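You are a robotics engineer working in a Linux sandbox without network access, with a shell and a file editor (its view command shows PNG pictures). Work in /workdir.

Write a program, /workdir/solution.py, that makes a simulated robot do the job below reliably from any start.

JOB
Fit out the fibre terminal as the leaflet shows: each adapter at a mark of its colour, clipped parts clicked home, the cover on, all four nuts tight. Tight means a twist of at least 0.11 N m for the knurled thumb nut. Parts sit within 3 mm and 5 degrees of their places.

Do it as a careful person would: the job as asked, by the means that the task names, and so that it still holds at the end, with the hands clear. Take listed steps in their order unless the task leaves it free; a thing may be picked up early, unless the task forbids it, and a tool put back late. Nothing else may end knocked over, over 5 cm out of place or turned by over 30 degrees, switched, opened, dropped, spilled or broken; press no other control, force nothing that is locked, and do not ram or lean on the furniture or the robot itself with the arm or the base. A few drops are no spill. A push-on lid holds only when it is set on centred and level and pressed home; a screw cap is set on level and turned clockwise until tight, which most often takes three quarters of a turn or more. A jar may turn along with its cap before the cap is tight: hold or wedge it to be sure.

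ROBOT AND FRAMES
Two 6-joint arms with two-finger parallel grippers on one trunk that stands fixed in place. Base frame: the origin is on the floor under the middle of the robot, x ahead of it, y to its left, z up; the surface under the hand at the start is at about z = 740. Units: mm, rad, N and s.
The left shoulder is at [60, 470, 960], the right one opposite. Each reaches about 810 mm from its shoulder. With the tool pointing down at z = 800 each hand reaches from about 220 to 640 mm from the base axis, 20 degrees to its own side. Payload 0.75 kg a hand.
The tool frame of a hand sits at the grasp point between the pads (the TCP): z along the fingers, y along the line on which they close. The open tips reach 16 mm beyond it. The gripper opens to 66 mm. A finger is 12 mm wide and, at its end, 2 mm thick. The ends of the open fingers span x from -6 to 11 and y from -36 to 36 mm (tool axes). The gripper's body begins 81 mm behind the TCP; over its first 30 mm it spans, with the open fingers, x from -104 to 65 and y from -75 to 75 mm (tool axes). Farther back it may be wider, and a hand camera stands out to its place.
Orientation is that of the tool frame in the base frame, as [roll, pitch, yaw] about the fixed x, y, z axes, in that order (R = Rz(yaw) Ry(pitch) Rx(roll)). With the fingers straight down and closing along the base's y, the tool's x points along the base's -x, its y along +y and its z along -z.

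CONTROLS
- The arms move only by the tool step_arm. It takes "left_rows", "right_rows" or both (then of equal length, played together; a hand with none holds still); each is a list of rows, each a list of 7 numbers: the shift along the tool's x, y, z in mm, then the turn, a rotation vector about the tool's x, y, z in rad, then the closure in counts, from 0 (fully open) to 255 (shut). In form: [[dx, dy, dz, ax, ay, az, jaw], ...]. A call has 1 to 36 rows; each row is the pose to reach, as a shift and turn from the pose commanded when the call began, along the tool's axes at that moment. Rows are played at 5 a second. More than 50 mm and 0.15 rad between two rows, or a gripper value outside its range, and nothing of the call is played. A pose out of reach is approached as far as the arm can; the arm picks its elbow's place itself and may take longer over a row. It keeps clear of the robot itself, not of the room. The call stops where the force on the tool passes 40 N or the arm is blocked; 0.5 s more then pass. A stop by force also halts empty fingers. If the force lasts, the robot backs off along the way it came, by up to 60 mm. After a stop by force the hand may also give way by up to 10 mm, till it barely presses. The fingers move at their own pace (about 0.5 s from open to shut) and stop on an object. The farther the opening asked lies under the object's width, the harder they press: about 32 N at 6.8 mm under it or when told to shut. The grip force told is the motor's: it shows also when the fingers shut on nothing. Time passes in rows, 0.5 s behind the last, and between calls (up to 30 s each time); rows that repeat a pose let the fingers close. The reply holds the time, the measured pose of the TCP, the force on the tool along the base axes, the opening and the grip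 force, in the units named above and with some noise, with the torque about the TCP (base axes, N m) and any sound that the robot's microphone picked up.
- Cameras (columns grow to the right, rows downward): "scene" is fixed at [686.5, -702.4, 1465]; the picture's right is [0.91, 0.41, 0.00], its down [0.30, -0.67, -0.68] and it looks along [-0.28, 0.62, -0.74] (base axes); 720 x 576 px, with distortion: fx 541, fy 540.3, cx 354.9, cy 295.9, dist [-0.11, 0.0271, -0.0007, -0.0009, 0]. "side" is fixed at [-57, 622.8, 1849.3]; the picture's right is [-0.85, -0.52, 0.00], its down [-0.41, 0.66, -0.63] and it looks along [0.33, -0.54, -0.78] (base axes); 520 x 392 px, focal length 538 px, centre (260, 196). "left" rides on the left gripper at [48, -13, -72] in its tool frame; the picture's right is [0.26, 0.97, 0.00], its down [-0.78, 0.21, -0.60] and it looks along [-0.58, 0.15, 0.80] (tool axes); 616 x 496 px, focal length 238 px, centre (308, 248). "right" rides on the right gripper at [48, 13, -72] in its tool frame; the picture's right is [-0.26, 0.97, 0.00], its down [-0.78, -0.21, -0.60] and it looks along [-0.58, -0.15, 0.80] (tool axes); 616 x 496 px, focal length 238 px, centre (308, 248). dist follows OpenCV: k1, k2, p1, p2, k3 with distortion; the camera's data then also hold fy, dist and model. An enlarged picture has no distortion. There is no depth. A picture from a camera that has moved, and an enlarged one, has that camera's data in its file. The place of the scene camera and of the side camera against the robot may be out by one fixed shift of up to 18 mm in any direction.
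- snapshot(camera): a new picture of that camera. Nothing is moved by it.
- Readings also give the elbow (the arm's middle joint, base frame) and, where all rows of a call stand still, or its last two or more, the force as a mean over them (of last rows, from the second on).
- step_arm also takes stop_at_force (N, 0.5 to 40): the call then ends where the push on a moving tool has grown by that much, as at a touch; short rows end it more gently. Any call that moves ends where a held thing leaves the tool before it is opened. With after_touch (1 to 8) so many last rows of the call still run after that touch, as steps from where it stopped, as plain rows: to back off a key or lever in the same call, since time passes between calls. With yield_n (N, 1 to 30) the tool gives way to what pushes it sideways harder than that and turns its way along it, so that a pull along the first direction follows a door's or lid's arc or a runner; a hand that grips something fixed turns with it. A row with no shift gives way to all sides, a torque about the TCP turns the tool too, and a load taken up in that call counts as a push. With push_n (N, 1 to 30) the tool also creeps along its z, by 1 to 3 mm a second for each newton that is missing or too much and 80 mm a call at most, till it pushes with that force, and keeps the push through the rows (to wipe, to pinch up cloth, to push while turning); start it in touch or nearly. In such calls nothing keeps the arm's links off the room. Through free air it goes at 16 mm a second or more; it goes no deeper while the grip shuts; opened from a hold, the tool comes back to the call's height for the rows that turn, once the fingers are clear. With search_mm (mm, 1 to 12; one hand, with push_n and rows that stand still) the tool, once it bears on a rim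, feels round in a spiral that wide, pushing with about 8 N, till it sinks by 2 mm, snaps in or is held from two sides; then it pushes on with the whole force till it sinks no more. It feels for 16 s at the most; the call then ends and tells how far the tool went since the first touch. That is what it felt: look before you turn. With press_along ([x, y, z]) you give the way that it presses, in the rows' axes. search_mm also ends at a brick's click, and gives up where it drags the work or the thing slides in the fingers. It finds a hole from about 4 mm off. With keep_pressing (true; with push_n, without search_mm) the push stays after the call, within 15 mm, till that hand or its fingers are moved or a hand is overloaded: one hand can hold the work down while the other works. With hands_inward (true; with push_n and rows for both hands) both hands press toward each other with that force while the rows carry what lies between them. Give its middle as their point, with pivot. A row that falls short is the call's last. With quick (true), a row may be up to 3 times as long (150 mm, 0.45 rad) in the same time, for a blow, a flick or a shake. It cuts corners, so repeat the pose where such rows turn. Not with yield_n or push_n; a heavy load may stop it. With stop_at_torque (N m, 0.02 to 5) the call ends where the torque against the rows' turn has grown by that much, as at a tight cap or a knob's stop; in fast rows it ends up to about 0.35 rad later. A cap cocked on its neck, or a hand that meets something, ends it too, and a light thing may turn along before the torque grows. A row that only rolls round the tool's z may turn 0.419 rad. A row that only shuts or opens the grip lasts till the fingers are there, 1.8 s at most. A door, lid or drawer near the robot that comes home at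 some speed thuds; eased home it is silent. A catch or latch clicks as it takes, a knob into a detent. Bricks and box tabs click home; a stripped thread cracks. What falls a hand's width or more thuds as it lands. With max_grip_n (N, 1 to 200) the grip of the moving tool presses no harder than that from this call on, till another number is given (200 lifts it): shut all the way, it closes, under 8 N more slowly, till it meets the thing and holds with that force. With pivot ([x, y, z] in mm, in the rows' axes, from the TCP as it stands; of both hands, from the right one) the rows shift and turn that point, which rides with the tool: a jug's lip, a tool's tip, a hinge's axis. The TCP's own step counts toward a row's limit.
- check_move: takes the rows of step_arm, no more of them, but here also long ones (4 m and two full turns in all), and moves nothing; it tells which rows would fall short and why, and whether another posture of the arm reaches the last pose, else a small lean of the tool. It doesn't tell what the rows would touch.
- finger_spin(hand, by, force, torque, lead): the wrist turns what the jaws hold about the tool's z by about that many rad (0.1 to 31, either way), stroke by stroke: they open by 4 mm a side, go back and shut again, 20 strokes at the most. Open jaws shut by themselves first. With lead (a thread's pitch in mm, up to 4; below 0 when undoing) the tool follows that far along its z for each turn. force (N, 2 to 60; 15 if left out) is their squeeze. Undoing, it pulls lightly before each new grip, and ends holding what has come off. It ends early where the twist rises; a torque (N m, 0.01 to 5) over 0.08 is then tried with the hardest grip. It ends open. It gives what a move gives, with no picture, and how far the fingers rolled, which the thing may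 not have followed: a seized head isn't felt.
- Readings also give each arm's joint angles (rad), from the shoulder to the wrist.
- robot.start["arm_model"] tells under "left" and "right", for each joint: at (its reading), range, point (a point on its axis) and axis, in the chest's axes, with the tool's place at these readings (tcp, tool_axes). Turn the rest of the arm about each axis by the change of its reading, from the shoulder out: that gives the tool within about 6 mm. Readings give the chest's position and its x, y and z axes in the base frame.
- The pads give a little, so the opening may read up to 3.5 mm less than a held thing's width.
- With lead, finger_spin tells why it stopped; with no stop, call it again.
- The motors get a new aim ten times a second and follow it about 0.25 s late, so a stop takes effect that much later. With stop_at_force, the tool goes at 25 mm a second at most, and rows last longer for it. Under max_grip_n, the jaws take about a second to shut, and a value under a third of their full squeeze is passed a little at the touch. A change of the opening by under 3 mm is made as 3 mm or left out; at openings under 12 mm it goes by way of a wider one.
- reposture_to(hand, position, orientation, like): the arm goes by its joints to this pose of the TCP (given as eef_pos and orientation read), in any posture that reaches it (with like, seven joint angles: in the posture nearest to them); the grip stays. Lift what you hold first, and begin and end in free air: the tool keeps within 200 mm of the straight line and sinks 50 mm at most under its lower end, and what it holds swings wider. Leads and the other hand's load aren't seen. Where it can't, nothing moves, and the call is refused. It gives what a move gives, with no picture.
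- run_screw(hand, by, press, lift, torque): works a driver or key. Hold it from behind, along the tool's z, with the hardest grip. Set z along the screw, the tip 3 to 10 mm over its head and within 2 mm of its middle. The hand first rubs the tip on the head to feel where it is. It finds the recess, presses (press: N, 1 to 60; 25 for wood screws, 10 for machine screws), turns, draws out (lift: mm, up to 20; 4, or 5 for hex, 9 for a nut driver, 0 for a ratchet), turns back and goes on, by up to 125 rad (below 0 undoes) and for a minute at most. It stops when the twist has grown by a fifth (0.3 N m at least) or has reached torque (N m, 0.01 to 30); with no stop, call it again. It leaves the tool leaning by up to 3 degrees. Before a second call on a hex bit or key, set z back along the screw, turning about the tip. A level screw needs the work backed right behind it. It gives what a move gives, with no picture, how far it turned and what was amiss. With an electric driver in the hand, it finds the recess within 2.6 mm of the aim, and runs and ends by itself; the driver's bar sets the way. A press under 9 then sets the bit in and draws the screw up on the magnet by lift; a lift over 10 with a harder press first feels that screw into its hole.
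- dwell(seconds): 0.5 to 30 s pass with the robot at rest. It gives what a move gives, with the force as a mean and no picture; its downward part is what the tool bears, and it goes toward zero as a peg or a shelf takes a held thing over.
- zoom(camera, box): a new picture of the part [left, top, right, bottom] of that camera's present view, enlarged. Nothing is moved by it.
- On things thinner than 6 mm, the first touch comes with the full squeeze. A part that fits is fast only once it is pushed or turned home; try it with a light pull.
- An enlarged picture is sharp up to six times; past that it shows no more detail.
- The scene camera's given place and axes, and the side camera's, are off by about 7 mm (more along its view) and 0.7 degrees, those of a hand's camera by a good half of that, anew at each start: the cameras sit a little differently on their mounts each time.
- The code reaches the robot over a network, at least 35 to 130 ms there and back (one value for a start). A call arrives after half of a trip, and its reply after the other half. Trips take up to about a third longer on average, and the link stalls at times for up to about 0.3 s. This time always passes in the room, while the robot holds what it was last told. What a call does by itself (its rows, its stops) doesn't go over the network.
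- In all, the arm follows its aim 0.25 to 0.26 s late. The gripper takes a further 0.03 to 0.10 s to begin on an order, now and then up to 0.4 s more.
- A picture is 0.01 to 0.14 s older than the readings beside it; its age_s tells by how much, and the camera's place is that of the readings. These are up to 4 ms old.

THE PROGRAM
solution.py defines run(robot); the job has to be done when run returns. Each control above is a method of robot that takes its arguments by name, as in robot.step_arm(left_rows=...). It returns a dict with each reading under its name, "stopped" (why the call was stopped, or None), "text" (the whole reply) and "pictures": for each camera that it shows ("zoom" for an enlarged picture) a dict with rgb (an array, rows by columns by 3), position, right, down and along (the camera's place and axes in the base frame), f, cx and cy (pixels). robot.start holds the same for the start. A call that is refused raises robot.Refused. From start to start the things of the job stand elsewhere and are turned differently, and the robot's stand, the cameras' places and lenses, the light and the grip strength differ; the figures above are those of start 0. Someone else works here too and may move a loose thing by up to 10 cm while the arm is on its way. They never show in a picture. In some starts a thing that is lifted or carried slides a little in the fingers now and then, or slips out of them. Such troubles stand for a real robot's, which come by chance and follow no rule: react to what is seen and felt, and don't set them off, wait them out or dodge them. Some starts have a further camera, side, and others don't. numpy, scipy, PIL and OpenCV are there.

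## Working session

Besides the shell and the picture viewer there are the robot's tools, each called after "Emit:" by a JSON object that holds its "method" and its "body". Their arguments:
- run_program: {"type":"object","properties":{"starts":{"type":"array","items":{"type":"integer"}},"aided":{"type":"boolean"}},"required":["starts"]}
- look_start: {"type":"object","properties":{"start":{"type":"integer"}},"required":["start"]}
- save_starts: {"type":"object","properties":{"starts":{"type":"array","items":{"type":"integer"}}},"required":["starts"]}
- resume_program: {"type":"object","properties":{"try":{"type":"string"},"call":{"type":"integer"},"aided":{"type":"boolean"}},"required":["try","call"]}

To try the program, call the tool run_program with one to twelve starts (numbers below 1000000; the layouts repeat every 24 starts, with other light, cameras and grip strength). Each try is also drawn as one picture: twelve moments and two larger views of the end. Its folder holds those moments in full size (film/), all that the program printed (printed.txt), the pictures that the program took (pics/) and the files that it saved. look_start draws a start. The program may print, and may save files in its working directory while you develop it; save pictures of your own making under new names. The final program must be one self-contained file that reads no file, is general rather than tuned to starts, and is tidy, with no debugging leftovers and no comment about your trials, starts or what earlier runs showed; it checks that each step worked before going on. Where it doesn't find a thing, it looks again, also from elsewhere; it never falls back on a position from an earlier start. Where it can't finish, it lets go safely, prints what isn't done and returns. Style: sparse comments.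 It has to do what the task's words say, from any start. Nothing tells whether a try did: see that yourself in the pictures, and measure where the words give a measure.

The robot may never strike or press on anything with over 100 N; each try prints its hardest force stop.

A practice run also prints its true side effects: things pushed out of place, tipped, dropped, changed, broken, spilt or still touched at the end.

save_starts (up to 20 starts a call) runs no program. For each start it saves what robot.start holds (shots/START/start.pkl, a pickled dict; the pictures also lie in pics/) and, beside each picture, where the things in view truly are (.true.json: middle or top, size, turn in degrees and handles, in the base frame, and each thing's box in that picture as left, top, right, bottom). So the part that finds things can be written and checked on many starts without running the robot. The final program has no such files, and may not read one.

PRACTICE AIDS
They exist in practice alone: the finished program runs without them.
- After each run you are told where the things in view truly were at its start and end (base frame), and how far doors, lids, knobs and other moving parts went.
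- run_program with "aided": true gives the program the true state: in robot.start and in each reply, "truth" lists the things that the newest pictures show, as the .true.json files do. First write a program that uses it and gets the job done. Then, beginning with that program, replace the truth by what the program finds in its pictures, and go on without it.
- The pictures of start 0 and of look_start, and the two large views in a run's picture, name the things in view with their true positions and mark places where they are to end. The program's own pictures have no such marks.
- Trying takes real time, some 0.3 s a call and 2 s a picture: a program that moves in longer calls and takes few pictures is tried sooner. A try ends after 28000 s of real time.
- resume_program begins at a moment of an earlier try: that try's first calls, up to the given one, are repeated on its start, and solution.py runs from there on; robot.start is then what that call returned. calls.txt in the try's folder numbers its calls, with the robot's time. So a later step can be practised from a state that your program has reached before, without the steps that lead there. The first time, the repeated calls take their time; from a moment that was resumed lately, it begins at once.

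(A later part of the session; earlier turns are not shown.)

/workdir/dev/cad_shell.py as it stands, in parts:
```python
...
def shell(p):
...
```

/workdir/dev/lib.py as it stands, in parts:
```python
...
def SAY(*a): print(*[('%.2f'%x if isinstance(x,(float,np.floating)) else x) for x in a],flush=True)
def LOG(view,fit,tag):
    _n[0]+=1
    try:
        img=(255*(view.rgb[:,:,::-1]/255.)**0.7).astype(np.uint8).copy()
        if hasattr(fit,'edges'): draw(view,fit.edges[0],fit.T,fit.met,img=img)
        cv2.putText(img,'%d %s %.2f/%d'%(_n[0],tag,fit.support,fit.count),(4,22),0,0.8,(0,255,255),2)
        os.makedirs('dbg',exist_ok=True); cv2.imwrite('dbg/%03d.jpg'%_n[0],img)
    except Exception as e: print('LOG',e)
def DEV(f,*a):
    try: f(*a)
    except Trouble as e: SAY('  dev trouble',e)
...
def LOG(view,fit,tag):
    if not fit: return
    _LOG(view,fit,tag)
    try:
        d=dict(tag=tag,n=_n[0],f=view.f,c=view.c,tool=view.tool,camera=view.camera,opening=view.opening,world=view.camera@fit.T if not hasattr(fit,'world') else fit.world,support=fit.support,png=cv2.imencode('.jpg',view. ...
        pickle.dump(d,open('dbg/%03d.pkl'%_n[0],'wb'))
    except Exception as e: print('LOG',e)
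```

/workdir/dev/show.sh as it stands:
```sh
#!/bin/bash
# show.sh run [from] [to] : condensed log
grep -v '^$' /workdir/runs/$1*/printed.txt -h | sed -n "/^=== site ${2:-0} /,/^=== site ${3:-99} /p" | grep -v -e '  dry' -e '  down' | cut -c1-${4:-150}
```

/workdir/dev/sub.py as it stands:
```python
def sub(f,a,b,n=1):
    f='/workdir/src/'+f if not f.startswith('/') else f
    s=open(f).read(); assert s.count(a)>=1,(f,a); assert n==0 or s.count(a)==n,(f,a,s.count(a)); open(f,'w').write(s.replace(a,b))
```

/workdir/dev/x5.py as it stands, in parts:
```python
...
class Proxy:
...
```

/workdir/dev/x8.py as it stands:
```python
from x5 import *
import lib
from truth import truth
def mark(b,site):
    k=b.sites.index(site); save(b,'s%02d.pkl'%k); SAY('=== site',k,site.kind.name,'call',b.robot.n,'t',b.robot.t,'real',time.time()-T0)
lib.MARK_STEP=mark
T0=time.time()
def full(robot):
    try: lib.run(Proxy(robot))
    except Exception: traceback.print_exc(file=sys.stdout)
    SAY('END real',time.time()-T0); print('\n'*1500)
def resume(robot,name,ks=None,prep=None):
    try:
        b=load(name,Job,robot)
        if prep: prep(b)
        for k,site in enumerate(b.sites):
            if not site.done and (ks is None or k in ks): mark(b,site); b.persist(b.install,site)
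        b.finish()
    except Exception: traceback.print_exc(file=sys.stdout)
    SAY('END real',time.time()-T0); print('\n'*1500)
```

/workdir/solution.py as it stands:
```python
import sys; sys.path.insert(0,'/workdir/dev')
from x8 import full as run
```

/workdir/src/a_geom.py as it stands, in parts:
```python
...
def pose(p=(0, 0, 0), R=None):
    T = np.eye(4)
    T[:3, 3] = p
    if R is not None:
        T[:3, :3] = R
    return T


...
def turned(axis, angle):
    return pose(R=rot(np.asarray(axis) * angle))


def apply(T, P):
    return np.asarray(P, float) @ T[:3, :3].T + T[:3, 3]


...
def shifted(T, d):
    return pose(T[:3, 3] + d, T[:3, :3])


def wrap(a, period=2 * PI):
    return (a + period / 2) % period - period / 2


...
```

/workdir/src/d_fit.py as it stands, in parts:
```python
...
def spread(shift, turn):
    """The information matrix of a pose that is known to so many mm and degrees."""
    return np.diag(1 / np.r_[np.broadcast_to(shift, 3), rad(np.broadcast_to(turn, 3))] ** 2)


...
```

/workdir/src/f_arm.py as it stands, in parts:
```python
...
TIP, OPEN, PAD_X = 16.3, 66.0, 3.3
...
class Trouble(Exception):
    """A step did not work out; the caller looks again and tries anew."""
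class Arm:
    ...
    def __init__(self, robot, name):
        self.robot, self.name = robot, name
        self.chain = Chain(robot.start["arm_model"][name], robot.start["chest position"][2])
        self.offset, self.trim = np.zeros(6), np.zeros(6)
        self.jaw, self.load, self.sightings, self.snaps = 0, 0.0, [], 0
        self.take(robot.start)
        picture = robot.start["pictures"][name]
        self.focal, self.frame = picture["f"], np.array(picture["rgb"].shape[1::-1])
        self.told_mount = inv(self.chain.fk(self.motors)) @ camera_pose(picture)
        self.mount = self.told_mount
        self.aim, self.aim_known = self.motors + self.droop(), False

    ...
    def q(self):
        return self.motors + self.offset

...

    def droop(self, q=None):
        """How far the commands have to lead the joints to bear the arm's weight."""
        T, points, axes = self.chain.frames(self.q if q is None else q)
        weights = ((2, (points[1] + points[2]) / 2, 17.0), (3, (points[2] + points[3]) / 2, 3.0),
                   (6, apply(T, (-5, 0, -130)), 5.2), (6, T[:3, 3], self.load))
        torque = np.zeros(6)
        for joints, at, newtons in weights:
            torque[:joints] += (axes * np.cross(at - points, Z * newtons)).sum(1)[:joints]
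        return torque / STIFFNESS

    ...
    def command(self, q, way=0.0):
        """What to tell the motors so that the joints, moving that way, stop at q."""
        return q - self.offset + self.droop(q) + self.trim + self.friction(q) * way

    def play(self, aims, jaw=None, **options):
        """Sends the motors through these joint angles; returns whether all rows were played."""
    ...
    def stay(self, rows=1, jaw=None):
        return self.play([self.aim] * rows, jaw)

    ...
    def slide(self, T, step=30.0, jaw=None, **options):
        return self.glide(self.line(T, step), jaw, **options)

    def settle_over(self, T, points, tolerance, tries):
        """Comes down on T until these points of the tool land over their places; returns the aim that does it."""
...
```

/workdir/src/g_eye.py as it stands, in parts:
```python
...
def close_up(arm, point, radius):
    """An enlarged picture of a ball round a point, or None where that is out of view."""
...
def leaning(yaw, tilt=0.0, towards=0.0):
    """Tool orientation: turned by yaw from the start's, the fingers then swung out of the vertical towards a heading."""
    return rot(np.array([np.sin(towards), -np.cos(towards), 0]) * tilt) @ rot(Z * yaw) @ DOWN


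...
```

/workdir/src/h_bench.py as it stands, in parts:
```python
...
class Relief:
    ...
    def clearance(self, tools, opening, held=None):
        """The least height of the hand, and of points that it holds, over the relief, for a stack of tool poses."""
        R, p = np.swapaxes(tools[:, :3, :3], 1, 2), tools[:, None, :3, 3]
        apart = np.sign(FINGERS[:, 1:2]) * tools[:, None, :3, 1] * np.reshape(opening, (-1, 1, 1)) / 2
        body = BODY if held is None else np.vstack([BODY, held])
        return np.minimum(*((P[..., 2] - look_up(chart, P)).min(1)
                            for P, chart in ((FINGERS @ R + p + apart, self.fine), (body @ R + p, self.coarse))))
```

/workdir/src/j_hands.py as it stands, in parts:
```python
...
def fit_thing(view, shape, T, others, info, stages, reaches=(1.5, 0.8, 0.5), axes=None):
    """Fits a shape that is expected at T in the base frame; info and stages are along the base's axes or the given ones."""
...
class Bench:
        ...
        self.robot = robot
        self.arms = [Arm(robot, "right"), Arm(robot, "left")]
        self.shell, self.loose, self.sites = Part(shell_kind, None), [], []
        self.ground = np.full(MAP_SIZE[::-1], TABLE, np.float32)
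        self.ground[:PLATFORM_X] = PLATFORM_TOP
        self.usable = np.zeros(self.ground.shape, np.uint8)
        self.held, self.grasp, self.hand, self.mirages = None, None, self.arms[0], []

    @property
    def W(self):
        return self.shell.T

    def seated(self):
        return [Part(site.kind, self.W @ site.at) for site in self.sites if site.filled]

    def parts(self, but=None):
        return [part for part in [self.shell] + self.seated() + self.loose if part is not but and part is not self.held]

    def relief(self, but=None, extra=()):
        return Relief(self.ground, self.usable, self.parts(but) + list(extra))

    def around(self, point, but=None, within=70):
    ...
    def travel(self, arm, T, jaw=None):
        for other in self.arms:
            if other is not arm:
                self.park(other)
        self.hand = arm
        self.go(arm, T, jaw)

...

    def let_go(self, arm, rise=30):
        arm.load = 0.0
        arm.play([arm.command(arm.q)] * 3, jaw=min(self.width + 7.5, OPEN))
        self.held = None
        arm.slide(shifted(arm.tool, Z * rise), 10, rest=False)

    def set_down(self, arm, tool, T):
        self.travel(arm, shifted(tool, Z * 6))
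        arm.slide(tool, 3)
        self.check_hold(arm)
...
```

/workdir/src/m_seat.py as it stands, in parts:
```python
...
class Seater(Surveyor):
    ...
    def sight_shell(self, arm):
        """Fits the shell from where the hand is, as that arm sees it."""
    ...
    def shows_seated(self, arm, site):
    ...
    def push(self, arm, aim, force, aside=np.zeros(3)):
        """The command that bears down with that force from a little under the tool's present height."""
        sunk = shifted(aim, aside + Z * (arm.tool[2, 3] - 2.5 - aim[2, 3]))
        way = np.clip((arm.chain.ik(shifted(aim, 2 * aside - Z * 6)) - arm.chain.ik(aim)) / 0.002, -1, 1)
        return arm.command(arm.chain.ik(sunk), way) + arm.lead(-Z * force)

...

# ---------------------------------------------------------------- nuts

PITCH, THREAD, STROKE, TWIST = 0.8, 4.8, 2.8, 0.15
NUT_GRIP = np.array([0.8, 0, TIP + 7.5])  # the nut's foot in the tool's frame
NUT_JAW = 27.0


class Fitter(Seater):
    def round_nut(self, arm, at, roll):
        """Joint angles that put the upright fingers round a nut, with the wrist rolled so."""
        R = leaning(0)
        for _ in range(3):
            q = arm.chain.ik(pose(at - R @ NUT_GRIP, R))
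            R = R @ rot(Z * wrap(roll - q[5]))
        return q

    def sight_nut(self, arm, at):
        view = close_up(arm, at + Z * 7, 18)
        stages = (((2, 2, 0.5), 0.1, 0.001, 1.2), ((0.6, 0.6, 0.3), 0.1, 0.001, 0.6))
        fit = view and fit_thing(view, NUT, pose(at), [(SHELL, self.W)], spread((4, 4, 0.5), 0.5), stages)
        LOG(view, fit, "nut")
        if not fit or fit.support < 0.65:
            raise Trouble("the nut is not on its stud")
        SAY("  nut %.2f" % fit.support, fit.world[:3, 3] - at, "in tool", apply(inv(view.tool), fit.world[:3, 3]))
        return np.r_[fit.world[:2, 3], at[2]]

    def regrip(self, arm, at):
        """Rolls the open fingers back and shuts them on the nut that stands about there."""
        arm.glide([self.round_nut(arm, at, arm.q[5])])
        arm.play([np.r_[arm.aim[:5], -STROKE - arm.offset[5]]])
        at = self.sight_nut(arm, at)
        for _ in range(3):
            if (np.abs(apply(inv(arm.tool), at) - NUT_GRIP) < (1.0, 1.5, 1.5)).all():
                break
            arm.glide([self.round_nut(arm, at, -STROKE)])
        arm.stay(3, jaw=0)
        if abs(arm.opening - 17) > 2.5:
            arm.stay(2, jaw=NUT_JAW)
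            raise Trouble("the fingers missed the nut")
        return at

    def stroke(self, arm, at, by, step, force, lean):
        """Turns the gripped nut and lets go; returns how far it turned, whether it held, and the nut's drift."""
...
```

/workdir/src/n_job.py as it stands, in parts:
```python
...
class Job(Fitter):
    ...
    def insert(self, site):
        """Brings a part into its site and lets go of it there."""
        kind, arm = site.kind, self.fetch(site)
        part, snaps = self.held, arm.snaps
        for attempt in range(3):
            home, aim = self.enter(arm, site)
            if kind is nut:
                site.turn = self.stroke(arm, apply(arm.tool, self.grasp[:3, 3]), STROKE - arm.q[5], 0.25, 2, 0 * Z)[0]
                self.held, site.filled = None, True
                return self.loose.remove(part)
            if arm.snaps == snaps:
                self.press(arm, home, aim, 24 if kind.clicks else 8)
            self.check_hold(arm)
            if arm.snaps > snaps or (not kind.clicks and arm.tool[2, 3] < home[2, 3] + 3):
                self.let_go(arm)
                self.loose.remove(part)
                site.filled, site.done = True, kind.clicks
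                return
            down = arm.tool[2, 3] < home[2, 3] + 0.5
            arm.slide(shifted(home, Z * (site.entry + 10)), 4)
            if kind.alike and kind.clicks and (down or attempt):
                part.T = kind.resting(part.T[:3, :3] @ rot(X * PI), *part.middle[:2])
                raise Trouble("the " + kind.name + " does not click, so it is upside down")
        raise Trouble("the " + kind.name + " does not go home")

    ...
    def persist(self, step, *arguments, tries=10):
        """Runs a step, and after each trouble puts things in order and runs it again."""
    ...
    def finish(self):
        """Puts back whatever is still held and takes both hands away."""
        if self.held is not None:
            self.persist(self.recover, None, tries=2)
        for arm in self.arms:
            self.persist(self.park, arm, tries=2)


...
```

```bash
cd /workdir; dev/show.sh 030_start3 0 12 130 | grep -v -e '^   F' -e '^  held' -e '^  opening' | head -150
```

```text
=== site 0 spool call 86 t 247.90 real 233.29
carry spool 1 -12.00 [404. -64.]
pick spool right miss [ 2.47 -0.39  4.91] z 0.77 change [-0.83 -1.12  0.  ]
pick spool right miss [0.97 1.81 1.42] z 0.00 change [-1.41  3.53  0.  ]
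  shell 0.86 681 [-0.1   0.11  0.64 -0.29 -0.19  0.04]
  tap [-0.1   0.08 10.38] entry 14.30 [-5.2 -1.4  3. ] []
  [111 step_arm] ['heard: snap']
=== site 1 spool call 113 t 294.10 real 273.08
carry spool 1 0.00 [308.  44.]
pick spool left miss [1.27 0.44 0.2 ] z -0.74 change [ 1.03 -1.12  0.  ]
pick spool right miss [1.16 0.71 1.09] z 0.18 change [-0.66 -1.28  0.  ]
  shell 0.85 751 [-0.07 -0.93 -0.52  0.19  0.07  0.43]
  tap [-1.28 -1.22 11.9 ] entry 14.30 [-0.3  0.2  5.8] []
  tap2 [-0.24 -0.12  8.56]
  [149 step_arm] ['heard: snap']
=== site 2 splitter call 151 t 370.80 real 337.51
carry splitter 1 30.00 [308. -52.]
pick splitter right miss [-0.85  0.72  0.17] z 0.40 change [-0.52 -0.    1.56]
pick splitter right miss [ 1.    0.66 -0.31] z 0.35 change [ 3.04 -0.25  0.  ]
  shell 0.92 584 [ 0.72  0.81  0.19 -0.1   0.29 -0.01]
  tap [1.11 1.1  4.62] entry 5.80 [-4.5 -1.2  8.7] []
  tap2 [1.28 0.78 4.06]
   rock [0.64 0.28 1.09] [-5.2 -3.3  8.2] []
  [186 step_arm] ['heard: snap']
=== site 3 blue adapter call 188 t 446.00 real 396.39
pick blue adapter right miss [1.85 0.52 0.83] z -1.15 change [ 1.34  0.14 -0.  ]
  shell 0.84 945 [-0.65 -0.53 -0.01  0.15 -0.34  0.06]
  tap [-1.31 -0.79  6.97] entry 10.70 [-0.1 -0.4  2.7] []
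  [203 step_arm] ['heard: snap']
   rock [-1.39 -0.71 -1.37] [1.4 1.6 6.3] ['heard: snap']
=== site 4 blue adapter call 206 t 479.30 real 426.81
pick blue adapter right miss [-0.27 -0.87 -0.13] z -1.09 change [ 1.08  0.56 -0.  ]
  shell 0.82 1046 [-0.01 -0.13 -0.03  0.01 -0.05 -0.07]
  tap [-1.17 -1.06  7.62] entry 10.70 [-0.6 -1.8  4. ] []
  [221 step_arm] ['heard: snap']
   rock [-1.06 -0.93 -1.55] [-2.8 -3.5  4.6] ['heard: snap']
=== site 5 green adapter call 224 t 511.70 real 456.95
pick green adapter right miss [2.7  0.77 1.47] z -0.95 change [ 1.2   0.89 -0.  ]
  shell 0.84 959 [-0.11  0.21 -0.04  0.06  0.11 -0.03]
  tap [-1.23 -1.37  7.14] entry 10.70 [-1.  -1.2  3.1] []
  [241 step_arm] ['heard: snap']
   rock [-0.6   0.02 -1.5 ] [1.8 0.6 4.9] ['heard: snap']
=== site 6 green adapter call 244 t 546.60 real 492.49
pick green adapter right miss [0.96 0.36 0.22] z -1.05 change [0.63 0.09 0.  ]
  shell 0.83 807 [ 0.98 -0.13  0.13 -0.23  0.31  0.19]
  tap [0.79 1.01 7.11] entry 10.70 [-1.  -0.2  6.6] []
  [262 step_arm] ['heard: snap']
   rock [-0.79  0.1  -2.52] [-3.5 -3.4  4.3] ['heard: snap']
=== site 7 blue adapter call 265 t 586.40 real 527.95
pick blue adapter right miss [-0.66  0.02  0.41] z -0.92 change [-0.69  0.85  0.  ]
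  shell 0.79 665 [-0.21 -0.09  0.45 -0.11  0.3   0.  ]
  tap [-0.24  0.08  6.55] entry 10.70 [-3.3 -3.   3.9] []
  [286 step_arm] ['heard: snap']
=== site 8 green adapter call 288 t 625.60 real 562.90
pick green adapter right miss [-0.01  0.85  0.1 ] z -1.95 change [ 1.7   0.93 -0.  ]
  shell 0.81 667 [-0.07  0.39  0.06  0.12 -0.09 -0.05]
  tap [0.84 0.96 7.4 ] entry 10.70 [-1.2 -0.2  4.9] []
  [305 step_arm] ['heard: snap']
=== site 9 grommet call 307 t 659.40 real 593.34
carry grommet 2 -24.00 [ 323.39 -178.69]
pick grommet right miss [-0.77 -0.11  0.26] z -0.36 change [-0.14 -0.    0.44]
carry grommet 1 30.00 [ 332. -160.]
pick grommet right miss [1.42 0.71 1.46] z 0.34 change [-0.78  0.   -0.51]
pick grommet right miss [0.04 0.32 0.18] z 0.20 change [ 0.05 -0.51  0.  ]
  shell 0.80 692 [-0.32 -0.99 -0.56  0.19 -0.49 -0.08]
  tap [ 0.5  -0.56 12.74] entry 14.90 [-5.1 -3.1  4.8] []
  tap2 [0.15 0.   8.31]
  [346 step_arm] ['heard: snap']
=== site 10 grommet call 348 t 738.40 real 660.59
carry grommet 2 12.00 [ 324.64 -365.46]
pick grommet right miss [0.37 1.1  0.8 ] z 0.53 change [0.53 0.   1.17]
carry grommet 1 30.00 [ 344. -364.]
pick grommet right miss [0.05 0.42 0.42] z -0.59 change [0.31 0.   0.61]
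pick grommet right miss [ 0.37 -0.86  0.18] z -0.35 change [-0.61 -0.22 -0.  ]
  shell 0.83 794 [-0.16 -0.04 -0.14 -0.06 -0.06  0.07]
  tap [ 0.11 -0.1  10.93] entry 14.90 [-4.8 -3.5  3.4] []
  [390 step_arm] ['heard: snap']
=== site 11 clamp call 392 t 820.40 real 725.37
carry clamp 1 -40.00 [320. -40.]
pick clamp left miss [0.34 1.33 0.14] z -2.39 change [-1.05 -0.59  0.  ]
Trying again: the clamp lies a little differently
  at call 409
pick clamp right miss [ 0.4  -0.27  0.97] z -0.29 change [0.19 0.2  0.  ]
  shell 0.81 844 [ 0.09 -0.37  0.06 -0.04  0.08  0.23]
  tap [-0.7  -0.82 11.08] entry 14 [0.8 0.5 2.7] []
  shell 0.82 973 [-0.19 -0.31 -0.12 -0.01  0.11 -0.08]
  seat 0.96 [-0.26  0.04 -0.58  0.9   1.18 -0.03]
=== site 12 nut call 434 t 900.40 real 795.14
```

```bash
cd /workdir; dev/show.sh 030_start4 12 99 150 | head -60; grep -h "finger_spin" runs/*/printed.txt | cut -c1-400 | head -10
```

```text
=== site 12 nut call 544 t 1136.40 real 983.07
carry nut 1 -12.00 [320.  68.]
pick nut right miss [-1.48 -0.54  0.41] z -0.71 change [ 0.72 -0.26 -0.  ]
  opening 17.70 18.50
Trying again: the nut lies a little differently
  at call 559
pick nut left miss [ 0.25 -0.07 -0.42] z -1.11 change [ 0.35  0.16 -0.  ]
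  opening 17.40 18.50
  shell 0.85 619 [ 0.28 -0.36  0.13 -0.02  0.57  0.02]
  held 0.87 0.91 [ 0.23  0.46  0.59  0.69 -0.35 -0.05] [-0.12 -0.01  0.22 -0.4   1.04  3.03]
  tap [-0.24 -0.3   4.43] entry 6.00 [-3.9  5.8  6.2] []
stroke 4.92 False [ 2.04  3.53 -0.  ] F [-7.8 16.4  0.9] T [-0.2  -0.01  0.11] 17.40 []
  nut 0.83 [ 0.97  4.21 -0.5 ] in tool [-1.86 -3.75 24.97]
  [588 step_arm] ['stopped in row 5 (left hand): the torque grew by the amount asked; the commanded pose is now the measured one']
stroke 0.67 True [-0.61  0.82 -0.  ] F [-6.4 11.7  0. ] T [-0.24 -0.04 -0.11] 17.70 ['stopped in row 5 (left hand): the torque grew by the amount aske
   turn 5.59 lean [ 0.37 -0.49  0.  ]
  nut 0.89 [-0.59 -0.02  0.15] in tool [ 2.45  1.   25.82]
stroke 5.59 False [ 2.16  2.7  -0.  ] F [  6.8 -12.6   1.4] T [0.17 0.04 0.13] 16.60 []
   turn 11.18 lean [-0.93 -2.12  0.  ]
  nut 0.86 [ 0.05  0.06 -0.2 ] in tool [ 1.79 -2.35 23.91]
stroke 5.59 False [ 0.95  0.78 -0.  ] F [ 0.5 -0.8 -1.7] T [0.05 0.08 0.15] 16.60 []
   turn 16.77 lean [-1.5  -2.59  0.  ]
  nut 0.89 [-0.36  0.12  0.28] in tool [ 0.22 -1.49 24.68]
stroke 5.58 False [0.05 0.39 0.  ] F [-2.   4.2 -0.4] T [-0.07 -0.04  0.13] 16.60 []
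   turn 22.35 lean [-1.53 -2.82  0.  ]
  nut 0.88 [0.49 0.59 0.28] in tool [ 1.6  -3.14 23.83]
stroke 5.59 False [ 0.93 -0.9  -0.  ] F [-3.   7.7 -1. ] T [-0.25 -0.05  0.12] 16.60 []
   turn 27.94 lean [-2.09 -2.28  0.  ]
  nut 0.85 [0.03 0.73 0.02] in tool [ 2.51 -2.97 22.32]
stroke 5.59 False [0.46 0.98 0.  ] F [-6.6 11.5 -1.6] T [-0.12 -0.05  0.1 ] 16.60 []
   turn 33.53 lean [-2.37 -2.87  0.  ]
  nut 0.86 [0.53 0.4  0.08] in tool [ 1.71 -2.99 21.88]
stroke 2.95 False [-1.32  0.95  0.  ] F [-8.2 14.1 -0.3] T [-0.03 -0.1   0.08] 16.60 []
   turn 36.48 lean [-1.58 -3.44  0.  ]
  nut 0.84 [-2.53  1.82 -0.12] in tool [-0.26  0.34 20.79]
stroke 1.38 False [ 1.02 -0.63  0.  ] F [-5.5 11.3  3.4] T [-0.43 -0.03  0.1 ] 17.40 []
  shell 0.77 655 [-5.59 -7.32 -0.29 -0.07 -0.06 -5.25]
   turn 37.86 lean [-1.58 -3.44  0.  ]
  nut 0.85 [-1.37  0.62 -0.04] in tool [ 0.44  1.36 23.98]
stroke 1.38 False [-1.59 -0.22 -0.  ] F [-4.6 10.   3.4] T [-0.24 -0.14  0.23] 16.60 []
  shell 0.77 651 [-1.36  0.52 -0.09 -0.03  0.02 -0.03]
   turn 39.25 lean [-1.58 -3.44  0.  ]
  nut 0.81 [ 1.22  1.52 -0.27] in tool [ 0.55 -0.68 22.25]
stroke 1.39 False [-3.91 -2.23 -0.  ] F [ 0.1 -1.1  6.3] T [-0.06 -0.09  0.14] 16.60 []
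  shell 0.77 726 [1.24 1.81 0.06 0.05 0.02 0.13]
   turn 40.64 lean [-1.58 -3.44  0.  ]
Trying again: the nut is not on its stud
  at call 676
  nut 0.83 [3.11 2.44 0.07] in tool [ 1.25 -4.17 23.03]
stroke 1.39 False [ 6.93  4.37 -0.  ] F [ 4.1 -1.6  3. ] T [-0.02  0.12  0.24] 16.10 []
  shell 0.80 666 [-0.78  2.8   0.05 -0.19  0.03 -0.37]
   turn 42.03 lean [0. 0. 0.]
Trying again: the nut is not on its stud
  at call 687
Trying again: the nut is not on its stud
  at call 690
Trying again: the nut is not on its stud
  at call 693
Trying again: the nut is not on its stud
  at call 696
  [394 finger_spin] the twist at the wrist rose to the torque asked for ['fingers rolled: 1.344', 'strokes: 2', 'stopped: the twist at the wrist rose to the torque asked for']
  [427 finger_spin] the twist at the wrist rose to the torque asked for ['fingers rolled: 0.628', 'strokes: 2', 'stopped: the twist at the wrist rose to the torque asked for']
```

```bash
cd /workdir; dev/show.sh 030_start4 0 12 150 | grep -v -e '^   F' -e '^  held' -e '^  opening' -e '^  shell' -e '^pick' -e '^carry' | head -90; ls runs/030_start4
```

```text
=== site 0 spool call 116 t 309.20 real 275.02
Trying again: the spool lies a little differently
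  at call 132
  tap [ 0.63 -0.48 11.74] entry 14.30 [ 0.4 -0.3  6. ] []
  [147 step_arm] ['heard: snap']
=== site 1 spool call 149 t 379.30 real 331.46
  tap [0.86 0.33 9.31] entry 14.30 [-2.3 -3.9  4.1] []
  [182 step_arm] ['heard: snap']
=== site 2 splitter call 184 t 453.20 real 391.22
  [191 step_arm] ['stopped in row 7 (left hand): the force on the tool passed its limit at 40 N (the readings are from after the stop); the commanded 
Trying again: the arm was stopped on its way down
  at call 191
  tap [-1.11  1.31  5.67] entry 5.80 [-5.3 -4.7  9. ] []
  tap2 [-0.29  0.1   1.92]
  [229 step_arm] ['heard: snap']
=== site 3 blue adapter call 231 t 555.30 real 475.97
  tap [ 0.71 -3.02  8.85] entry 10.70 [-0.1 -0.3  4. ] []
  tap2 [ 0.76 -3.04  8.72]
  tap [-0.55  0.67  6.63] entry 10.70 [-2.  -2.6  4.6] []
  [261 step_arm] ['heard: snap']
   rock [-0.51 -0.45 -2.31] [3.2 4.6 8.3] ['heard: snap']
=== site 4 blue adapter call 264 t 614.30 real 524.85
  tap [-0.28 -0.21  6.45] entry 10.70 [-3.6 -4.   4.7] []
  [283 step_arm] ['heard: snap']
=== site 5 green adapter call 285 t 650.90 real 553.01
  tap [ 0.47 -2.09  8.89] entry 10.70 [1.9 1.6 7.6] []
  tap2 [ 0.54 -2.11  8.82]
  tap [-0.25 -0.31  6.29] entry 10.70 [-3.8 -3.   5.1] []
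  [312 step_arm] ['heard: snap']
=== site 6 green adapter call 314 t 698.60 real 594.94
  tap [-1.37 -0.05  7.08] entry 10.70 [-1.4 -0.5  2.4] []
  [334 step_arm] ['heard: snap']
   rock [-1.6   0.41 -2.35] [4.2 2.2 8.8] ['heard: snap']
=== site 7 blue adapter call 337 t 742.60 real 636.57
  tap [-0.84  1.22  7.37] entry 10.70 [1.6 1.6 3.9] []
  [357 step_arm] ['heard: snap']
=== site 8 green adapter call 359 t 779.50 real 671.79
  tap [-1.24 -0.38  7.57] entry 10.70 [-4.8 -3.8  3.7] []
  [391 step_arm] ['heard: snap']
   rock [-1.29  0.64 -1.39] [ 2.4  3.1 10.1] ['heard: snap']
=== site 9 grommet call 394 t 855.40 real 731.41
  tap [ 0.15 -2.33 15.33] entry 14.90 [-2.  -0.7  7.9] []
  tap2 [ 0.22 -2.73 15.29]
  tap [-0.41 -1.87 15.47] entry 14.90 [-2.3 -1.9  7. ] []
  tap2 [-0.39 -2.08 15.46]
  tap [ 0.75 -0.49 12.95] entry 14.90 [-5.  -7.2  8.9] []
  tap2 [ 1.03 -0.07  6.48]
  [448 step_arm] ['heard: snap']
=== site 10 grommet call 450 t 954.10 real 825.47
  tap [ 0.45 -1.49 15.51] entry 14.90 [-0.2  1.   7.4] []
  tap2 [ 0.49 -1.65 15.49]
  tap [ 0.48  0.06 13.33] entry 14.90 [-6.4 -9.7  6.8] []
  tap2 [0.86 0.44 7.36]
  [495 step_arm] ['heard: snap']
=== site 11 clamp call 497 t 1046.00 real 906.40
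Trying again: the clamp lies a little differently
  at call 510
  tap [ 0.73 -2.4  14.57] entry 14 [0.4 1.3 8. ] []
  tap2 [ 0.76 -2.5  14.58]
  tap [ 0.92 -0.14  8.93] entry 14 [-0.3 -0.8  2.3] []
  seat 0.98 [ 0.05  0.02  0.78  2.01  0.12 -0.64]
=== site 12 nut call 544 t 1136.40 real 983.07
calls.txt
dbg
film
film.png
pics
printed.txt
s00.pkl
s01.pkl
s02.pkl
s03.pkl
s04.pkl
s05.pkl
s06.pkl
s07.pkl
s08.pkl
s09.pkl
s10.pkl
s11.pkl
s12.pkl
solution.py
```

```bash
cd /workdir; grep -l "finger_spin" runs/*/printed.txt; for f in $(grep -l "finger_spin" runs/*/printed.txt); do grep -v '^$' $f | grep -B14 -A6 finger_spin | cut -c1-190; done | head -90; grep -l finger_spin dev/*.py bak/*/* runs/*/solution.py 2>/dev/null
```

```text
runs/022_start3/printed.txt
   dry [-0.65  0.45  0.57  0.13 -0.06 -0.07]
pick nut right miss [-0.87  0.19  0.28] z -2.06 change [1.48 0.27 0.  ]
  opening 17.80 18.50
  shell 0.86 [ 0.13  0.17  0.06 -0.27 -0.21  0.05]
  held 0.91 0.88 [ 0.15  0.17  0.4  -0.64  0.14  0.05] [ 0.07 -0.14  0.79 -1.11  0.42  0.33]
   dry [-0.68  1.04 -0.03  0.01 -0.12  0.02]
   dry [ 0.07  0.76  2.08 -0.1   0.04 -0.14]
   dry [ 0.44  0.37 -0.82 -0.13 -0.03 -0.05]
   dry [ 1.22  0.57  0.63 -0.35  0.24  0.05]
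   dry [-0.38 -1.03 -0.13 -0.06  0.01  0.03]
   dry [-0.31 -1.38 -0.88  0.12 -0.1   0.04]
  tap [ 0.11 -0.32  4.52] entry 6.40 [-0.7 -2.   7.6] []
   F 2 [ 0.09 -0.33  4.53] [-5.2 -4.2  7.9] []
   F 3 [ 0.08 -0.39  4.53] [ 4.2  3.3 11. ] []
  [394 finger_spin] the twist at the wrist rose to the torque asked for ['fingers rolled: 1.344', 'strokes: 2', 'stopped: the twist at the wrist rose to the torque asked for']
  spin [  0.94  -1.24   6.72   0.06   0.98 101.07] 29.00
  shell 0.79 [ 0.62  0.36  0.18  0.07  0.08 -0.02]
  seat 0.90 [ 0.08 -0.24  5.03 -0.79 -0.22  1.43]
=== site 13 nut call 399 t 803.70
carry nut 1 -24.00 [ 548. -328.]
   dry [ 0.95  0.28 -0.48  0.16 -0.01 -0.49]
--
   dry [-2.83  0.37 -0.68  0.04 -0.12  0.23]
   dry [ 0.24 -2.31  2.5   0.6  -0.19 -0.02]
   dry [ 1.24  0.09 -0.81  0.27 -0.08 -0.03]
pick nut right miss [1.14 0.16 1.02] z -2.12 change [ 0.63 -1.05  0.  ]
  opening 16.80 18.50
  shell 0.80 [-0.22 -0.4  -0.3   0.26 -0.01  0.06]
  held 0.85 0.68 [ 0.27 -0.62  1.12  0.5  -0.08  0.01] [  3.63  -1.12  -1.81   3.9   -7.78 -10.57]
   dry [ 1.42 -0.71 -0.04  0.04  0.13  0.19]
   dry [-0.14  1.1   0.63 -0.22  0.07 -0.06]
   dry [-0.98 -0.48  0.98 -0.06  0.    0.01]
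   dry [-0.86 -0.02 -0.71 -0.   -0.04 -0.2 ]
   dry [-0.35  0.33  0.08  0.03 -0.06 -0.08]
  tap [-0.61  0.38  3.31] entry 6.40 [-5.2 -2.5  5.2] []
   F 3 [-0.67  0.2   3.19] [-0.8 -0.1 11. ] []
  [427 finger_spin] the twist at the wrist rose to the torque asked for ['fingers rolled: 0.628', 'strokes: 2', 'stopped: the twist at the wrist rose to the torque asked for']
  spin [ 0.14  1.44  5.08  0.07  1.43 67.79] 47.20
  shell 0.77 [ 0.9  -0.56  0.4  -0.24 -0.   -0.01]
  seat 0.90 [-0.4   0.11  5.13 -0.49  1.27  2.39]
=== site 14 deck call 432 t 882.40
carry deck 1 -12.00 [320.  -4.]
   dry [-2.2  -1.3  -0.17  0.06 -0.27  0.08]
dev/x5.py
runs/016_start3/solution.py
runs/021_start3/solution.py
runs/023_start3/solution.py
```

```bash
cd /workdir; grep -v '^$' runs/030_start1/printed.txt | sed -n '/=== site 1 /,$p' | head -60 | cut -c1-170; sed -n 120,175p runs/030_start1/calls.txt | cut -c1-200; ls runs/030_start1/film
```

```text
=== site 1 spool call 156 t 371.80 real 357.79
carry spool 1 0.00 [332. -28.]
   dry [-1.05 -1.37 -0.2   0.02 -0.02 -0.  ]
   dry [-1.14  1.09 -0.6   0.19 -0.03 -0.01]
   dry [-0.17  1.99  0.82 -0.04  0.05 -0.09]
  down [-0.23  0.44  0.89]
  down [-0.23  0.44  0.89]
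pick spool left miss [-0.15  0.47 -0.89] z 0.34 change [-0.01 -0.58  0.  ]
  opening 37.70 38.80
   dry [-1.61 -1.51 -1.47  0.09 -0.37 -0.08]
   dry [ 0.99  0.17  0.17 -0.03 -0.16 -0.09]
  down [-1.23 -2.73 -2.84]
  down [-1.23 -2.73 -2.84]
pick spool right miss [2.73 1.23 2.84] z 0.85 change [ 1.45 -0.34  0.  ]
  opening 36.90 38.80
  shell 0.85 734 [-0.04 -0.2   0.12 -0.01  0.1  -0.17]
  held 0.87 0.79 [-0.95  2.27  0.05  0.    0.62 -0.01] [-1.07  2.77 -0.38  0.95  1.17  0.02]
   dry [-1.1  -1.86 -1.58  0.23 -0.06  0.07]
   dry [-1.09 -0.75  2.24  0.5  -0.14  0.03]
   dry [-0.35  2.08  0.3   0.29 -0.12  0.07]
   dry [ 0.43  1.1   0.54  0.03  0.04 -0.08]
   dry [ 0.47  0.29  2.36  0.2  -0.03  0.04]
  tap [ 0.65  1.4  12.7 ] entry 14.30 [-1.5 -1.3  7. ] []
  tap2 [ 0.69  1.31 12.43]
  shell 0.85 731 [-0.05 -0.03  0.24  0.11  0.01  0.05]
  held 0.87 0.80 [-0.06  0.05 -0.05  0.06  0.29 -0.  ] [-0.1   0.14 -0.13  0.24  0.47 -0.05]
   dry [ 0.49 -0.56  0.7   0.07 -0.11 -0.23]
   dry [-1.79 -2.    0.18  0.6  -0.05  0.12]
   dry [-1.37 -0.37  2.02  0.7   0.03  0.16]
   dry [ 0.85  2.4  -1.18 -0.11  0.08  0.02]
   dry [ 0.43 -1.86 -2.51  0.21  0.07  0.06]
  tap [ 0.38 -0.84  7.21] entry 14.30 [-8.4 -4.   3.1] []
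   F 4 [ 0.32 -0.85  0.76] [-2.5 -1.2  5.6] []
   F 4 [ 0.43 -0.2   0.55] [-9.6 -5.9 12.9] []
   F 8 [ 0.45 -0.13  0.39] [-6.  -4.2 17.9] []
   F 12 [ 0.53 -0.12  0.22] [-1.9 -1.6 20.4] []
  [202 step_arm] ['heard: snap']
   F 16 [ 0.41 -0.28 -0.7 ] [-0.7 -0.9 22.6] ['heard: snap']
=== site 2 splitter call 204 t 460.60 real 435.79
  [205 step_arm] ['heard: thud']
Trying again: the splitter is not where it should be
  at call 206
  [207 step_arm] ['heard: thud']
found splitter 0.64 [217.29 133.66 746.  ] [-0.  1.  0.]
carry splitter 1 30.00 [344. -88.]
Trying again: the splitter is not where it should be
  at call 262
found splitter 0.72 [327.21 222.25 746.  ] [-0.  1. -0.]
carry splitter 1 30.00 [332. -64.]
   dry [ 0.19  0.4  -1.54 -0.35  0.16 -0.01]
  down [-1.25  0.3  -0.84]
  down [-1.25  0.3  -0.84]
pick splitter left miss [-0.42 -1.29  0.73] z 0.87 change [ 0.21  0.   -0.45]
  opening 54.90 56.00
   dry [-1.84  0.59 -0.75 -0.18  0.1  -0.03]
   dry [ 0.36  0.33 -0.48 -0.25  0.11  0.2 ]
  down [-0.68 -1.37 -1.18]
  down [-0.68 -1.37 -1.18]
pick splitter right miss [-0.27 -1.51  1.18] z 1.06 change [ 0.5  -1.57  0.  ]
  opening 10.90 12.00
120 307.9 s step_arm
121 311.5 s step_arm
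122 313.3 s step_arm
123 313.3 s zoom
124 315.6 s step_arm
125 317.5 s step_arm
126 319.5 s step_arm
127 321.2 s step_arm
128 322.6 s step_arm
129 323.9 s step_arm
130 327.1 s step_arm
131 328.2 s step_arm
132 330.6 s step_arm
133 330.6 s snapshot
134 337.1 s step_arm
135 337.2 s zoom
136 339.4 s step_arm
137 341.5 s step_arm
138 343.3 s step_arm
139 344.6 s step_arm
140 352.5 s step_arm
141 353.5 s step_arm
142 353.5 s snapshot
143 353.7 s zoom
144 355.9 s step_arm
145 357.9 s step_arm
146 359.8 s step_arm
147 361.8 s step_arm
148 363.3 s step_arm
149 364.3 s step_arm
150 365.2 s step_arm
151 366.2 s step_arm
152 367.1 s step_arm
153 368.1 s step_arm
154 369.0 s step_arm
155 370.2 s step_arm
156 371.8 s step_arm
157 376.6 s step_arm
158 380.1 s step_arm
159 381.6 s step_arm
160 381.7 s zoom
161 383.8 s step_arm
162 385.8 s step_arm
163 387.7 s step_arm
164 389.5 s step_arm
165 390.9 s step_arm
166 394.6 s step_arm
167 396.3 s step_arm
168 397.5 s step_arm
169 398.9 s step_arm
170 403.0 s step_arm
171 404.9 s step_arm
172 410.2 s step_arm
173 410.2 s zoom
174 412.4 s step_arm
175 414.3 s step_arm
00_0s.png
01_34s.png
02_72s.png
03_103s.png
04_144s.png
05_212s.png
06_264s.png
07_372s.png
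08_465s.png
09_580s.png
10_803s.png
11_867s.png
```

```bash
cd /workdir; cp -r src bak/src_ctx7a; cat dev/sub.py; python3 - <<'E'
import re
p='/workdir/src/m_seat.py'
s=open(p).read()
i=s.index('# ---------------------------------------------------------------- nuts')
s=s[:i]+'''# ---------------------------------------------------------------- nuts

THREAD, TURNS, STROKE, TWIST = 4.8, 12 * PI, 2.8, 0.2
NUT_JAW, ROLL = 32.0, np.eye(6)[5]


class Fitter(Seater):
    def round_nut(self, arm, at, roll, pad):
        """The upright tool pose with a nut that far along the pads and the wrist rolled so."""
        R = leaning(0)
        for _ in range(3):
            T = pose(at - R @ (pad, 0, TIP + 7), R)
            R = R @ rot(Z * wrap(roll - arm.chain.ik(T)[5]))
        return T

    def sight_nut(self, arm, at):
        view = close_up(arm, at + Z * 7, 20)
        stages = (((3, 3, 0.5), 0.1, 0.001, 1.4), ((0.8, 0.8, 0.3), 0.1, 0.001, 0.6))
        fit = view and fit_thing(view, NUT, pose(at), [(SHELL, self.W)], spread((6, 6, 0.5), 0.5), stages)
        LOG(view, fit, "nut")
        if not fit or fit.support < 0.65:
            raise Trouble("the nut is not on its stud")
        SAY("  nut %.2f" % fit.support, fit.world[:3, 3] - at, "in tool", apply(inv(view.tool), fit.world[:3, 3]))
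        return np.r_[fit.world[:2, 3], at[2]]

    def regrip(self, arm, at, roll, pad):
        """Rolls the open fingers back and shuts them on the nut that stands about there."""
        arm.play([np.r_[arm.aim[:5], roll - arm.offset[5]]], jaw=NUT_JAW)
        at = self.sight_nut(arm, at)
        tool = self.round_nut(arm, at, roll, pad)
        if (np.abs(gap(tool, arm.tool)[:3]) > (1.2, 2, 2)).any():
            arm.settle_over(tool, [Z * TIP], 1.1, 3)
        arm.stay(3, jaw=0)
        if abs(arm.opening - 17) > 2.5:
            arm.stay(2, jaw=NUT_JAW)
            raise Trouble("the fingers missed the nut")
        return at

    def spin(self, arm, site, by):
        """One stroke on a nut that still runs freely; what the wrist feels in it is its own drag."""
        start, before = arm.q[5], arm.tool
        if arm.play([arm.aim + ROLL * a for a in np.linspace(0, by, int(by / 0.3) + 2)], stop_at_torque=0.2):
            arm.drags.append(arm.twist)
        site.turn += arm.q[5] - start
        SAY("spin %.2f" % site.turn, (arm.tool - before)[:3, 3], "F", arm.force, "twist", arm.twist, 10.4 * (arm.aim - arm.motors)[5], arm.opening)
        arm.stay(3, jaw=NUT_JAW)

    def wind(self, arm, site, at):
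        """Bears down on the nut, so that the shell stays put, and turns it bit by bit; returns the twist that it held."""
        start, rest, tool, width = arm.q[5], arm.aim, arm.tool, arm.opening
        aim, twists = self.push(arm, tool, 5), [0.0]
        for turn in np.arange(0.2, 2.7, 0.2):
            pivoted = arm.chain.ik(pose(at) @ turned(Z, -turn) @ pose(-at) @ tool) - arm.chain.ik(tool)
            free = arm.play([aim + pivoted])
            twists.append(arm.twist - np.median(arm.drags))
            SAY("   wind %.2f" % (site.turn + arm.q[5] - start), twists[-1], 10.4 * (arm.aim - arm.motors)[5], arm.opening,
                apply(arm.tool @ inv(tool), at) - at, arm.force)
            if not free or min(twists[-2:]) > TWIST or twists[-1] < max(twists) - 0.08 or arm.opening < width - 2:
                break
        site.turn += arm.q[5] - start
        arm.play([rest + pivoted] * 3, jaw=NUT_JAW)
        return np.minimum(twists[1:], twists[:-1]).max()

    def tighten(self, arm, site):
        """Screws down the nut that sits on its stud, until it holds the twist."""
        at, twist = apply(self.W, site.at[:3, 3]), 0.0
        if norm(apply(arm.tool, Z * (TIP + 7)) - at) > 12:
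            self.travel(arm, self.round_nut(arm, at + Z * 22, -STROKE, 0), jaw=NUT_JAW)
            self.sight_shell(arm)
            at = apply(self.W, site.at[:3, 3])
        seat = at[2]
        while twist < 0.75 * TWIST and site.turn < TURNS + 16:
            at[2], free = seat + max(THREAD * (1 - site.turn / TURNS), 0), TURNS - 0.8 - site.turn
            if free > 0.5:
                at = self.regrip(arm, at, -STROKE, 0.8)
                self.spin(arm, site, min(free, 2 * STROKE))
            else:
                at = self.regrip(arm, at, -1.3, PAD_X)
                twist = self.wind(arm, site, at)
                DEV(self.sight_shell, arm)
            self.shell.T = shifted(self.W, (at - apply(self.W, site.at[:3, 3])) * [1, 1, 0])
        arm.slide(shifted(arm.tool, Z * 30), 10)
        if twist < 0.75 * TWIST or not self.shows_seated(arm, site):
            raise Trouble("the nut does not come tight")
'''
open(p,'w').write(s)
E
cd dev; python3 - <<'E'
from sub import sub
sub('f_arm.py','self.jaw, self.load, self.sightings, self.snaps = 0, 0.0, [], 0','self.jaw, self.load, self.sightings, self.snaps, self.drags = 0, 0.0, [], 0, []')
sub('f_arm.py','''    def droop(self, q=None):''','''    @property
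    def twist(self):
        """The torque with which the wrist turns the tool clockwise."""
        return -self.torque @ self.chain.fk(self.motors)[:3, 2]

    def droop(self, q=None):''')
sub('n_job.py','''                site.turn = self.stroke(arm, apply(arm.tool, self.grasp[:3, 3]), STROKE - arm.q[5], 0.25, 2, 0 * Z)[0]
''','''                site.turn = 0.0
                self.spin(arm, site, STROKE - arm.q[5])
''')
sub('j_hands.py','''    def let_go(self, arm, rise=30):
        arm.load = 0.0
        arm.play([arm.command(arm.q)] * 3, jaw=min(self.width + 7.5, OPEN))
        self.held = None
        arm.slide(shifted(arm.tool, Z * rise), 10, rest=False)
''','''    def let_go(self, arm, rise=30):
        """Opens as wide as there is room, so that no finger catches on the way up."""
        openings = np.minimum(self.width + np.array([26, 20, 15, 11, 8]), OPEN)
        clear = self.relief().clearance(np.array([arm.tool] * 5), openings + 4)
        arm.load, self.held = 0.0, None
        arm.play([arm.command(arm.q)] * 3, jaw=openings[(clear >= min(clear[-1], 0.5)).argmax()])
        SAY("  let go", self.width, arm.opening, clear)
        arm.slide(shifted(arm.tool, Z * rise), 10, rest=False)
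''')
E
cat > /workdir/dev/x9.py <<'E'
from x8 import *
def nuts(robot):
    lib.TWIST=0.42
    class J(Job):
        def work(self):
            self.persist(self.prepare, tries=2)
            self.persist(self.place_shell)
            for k in (11,12,13,17,18,19):
                site=self.sites[k]; mark(self,site)
                try: self.persist(self.install,site,tries=4)
                except Trouble as e: SAY('GAVE UP',e); site.done=site.filled
    src=open('/workdir/src/m_seat.py').read().replace('0.75 * TWIST','0.15')
    exec(compile(src,'m_seat_mod','exec'),lib.__dict__); lib.TWIST=0.42
    J.tighten=lib.Fitter.tighten; J.wind=lib.Fitter.wind
    try:
        j=J(Proxy(robot)); j.work(); j.finish()
    except Exception: traceback.print_exc(file=sys.stdout)
    SAY('END real',time.time()-T0); print('\n'*1500)
E
cat > /workdir/solution.py <<'E'
import sys
sys.path.insert(0,'/workdir/dev')
from x9 import nuts as run
E
cd /workdir/dev && python3 -c "import x9"
```

```text
def sub(f,a,b,n=1):
    f='/workdir/src/'+f if not f.startswith('/') else f
    s=open(f).read(); assert s.count(a)>=1,(f,a); assert n==0 or s.count(a)==n,(f,a,s.count(a)); open(f,'w').write(s.replace(a,b))
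```

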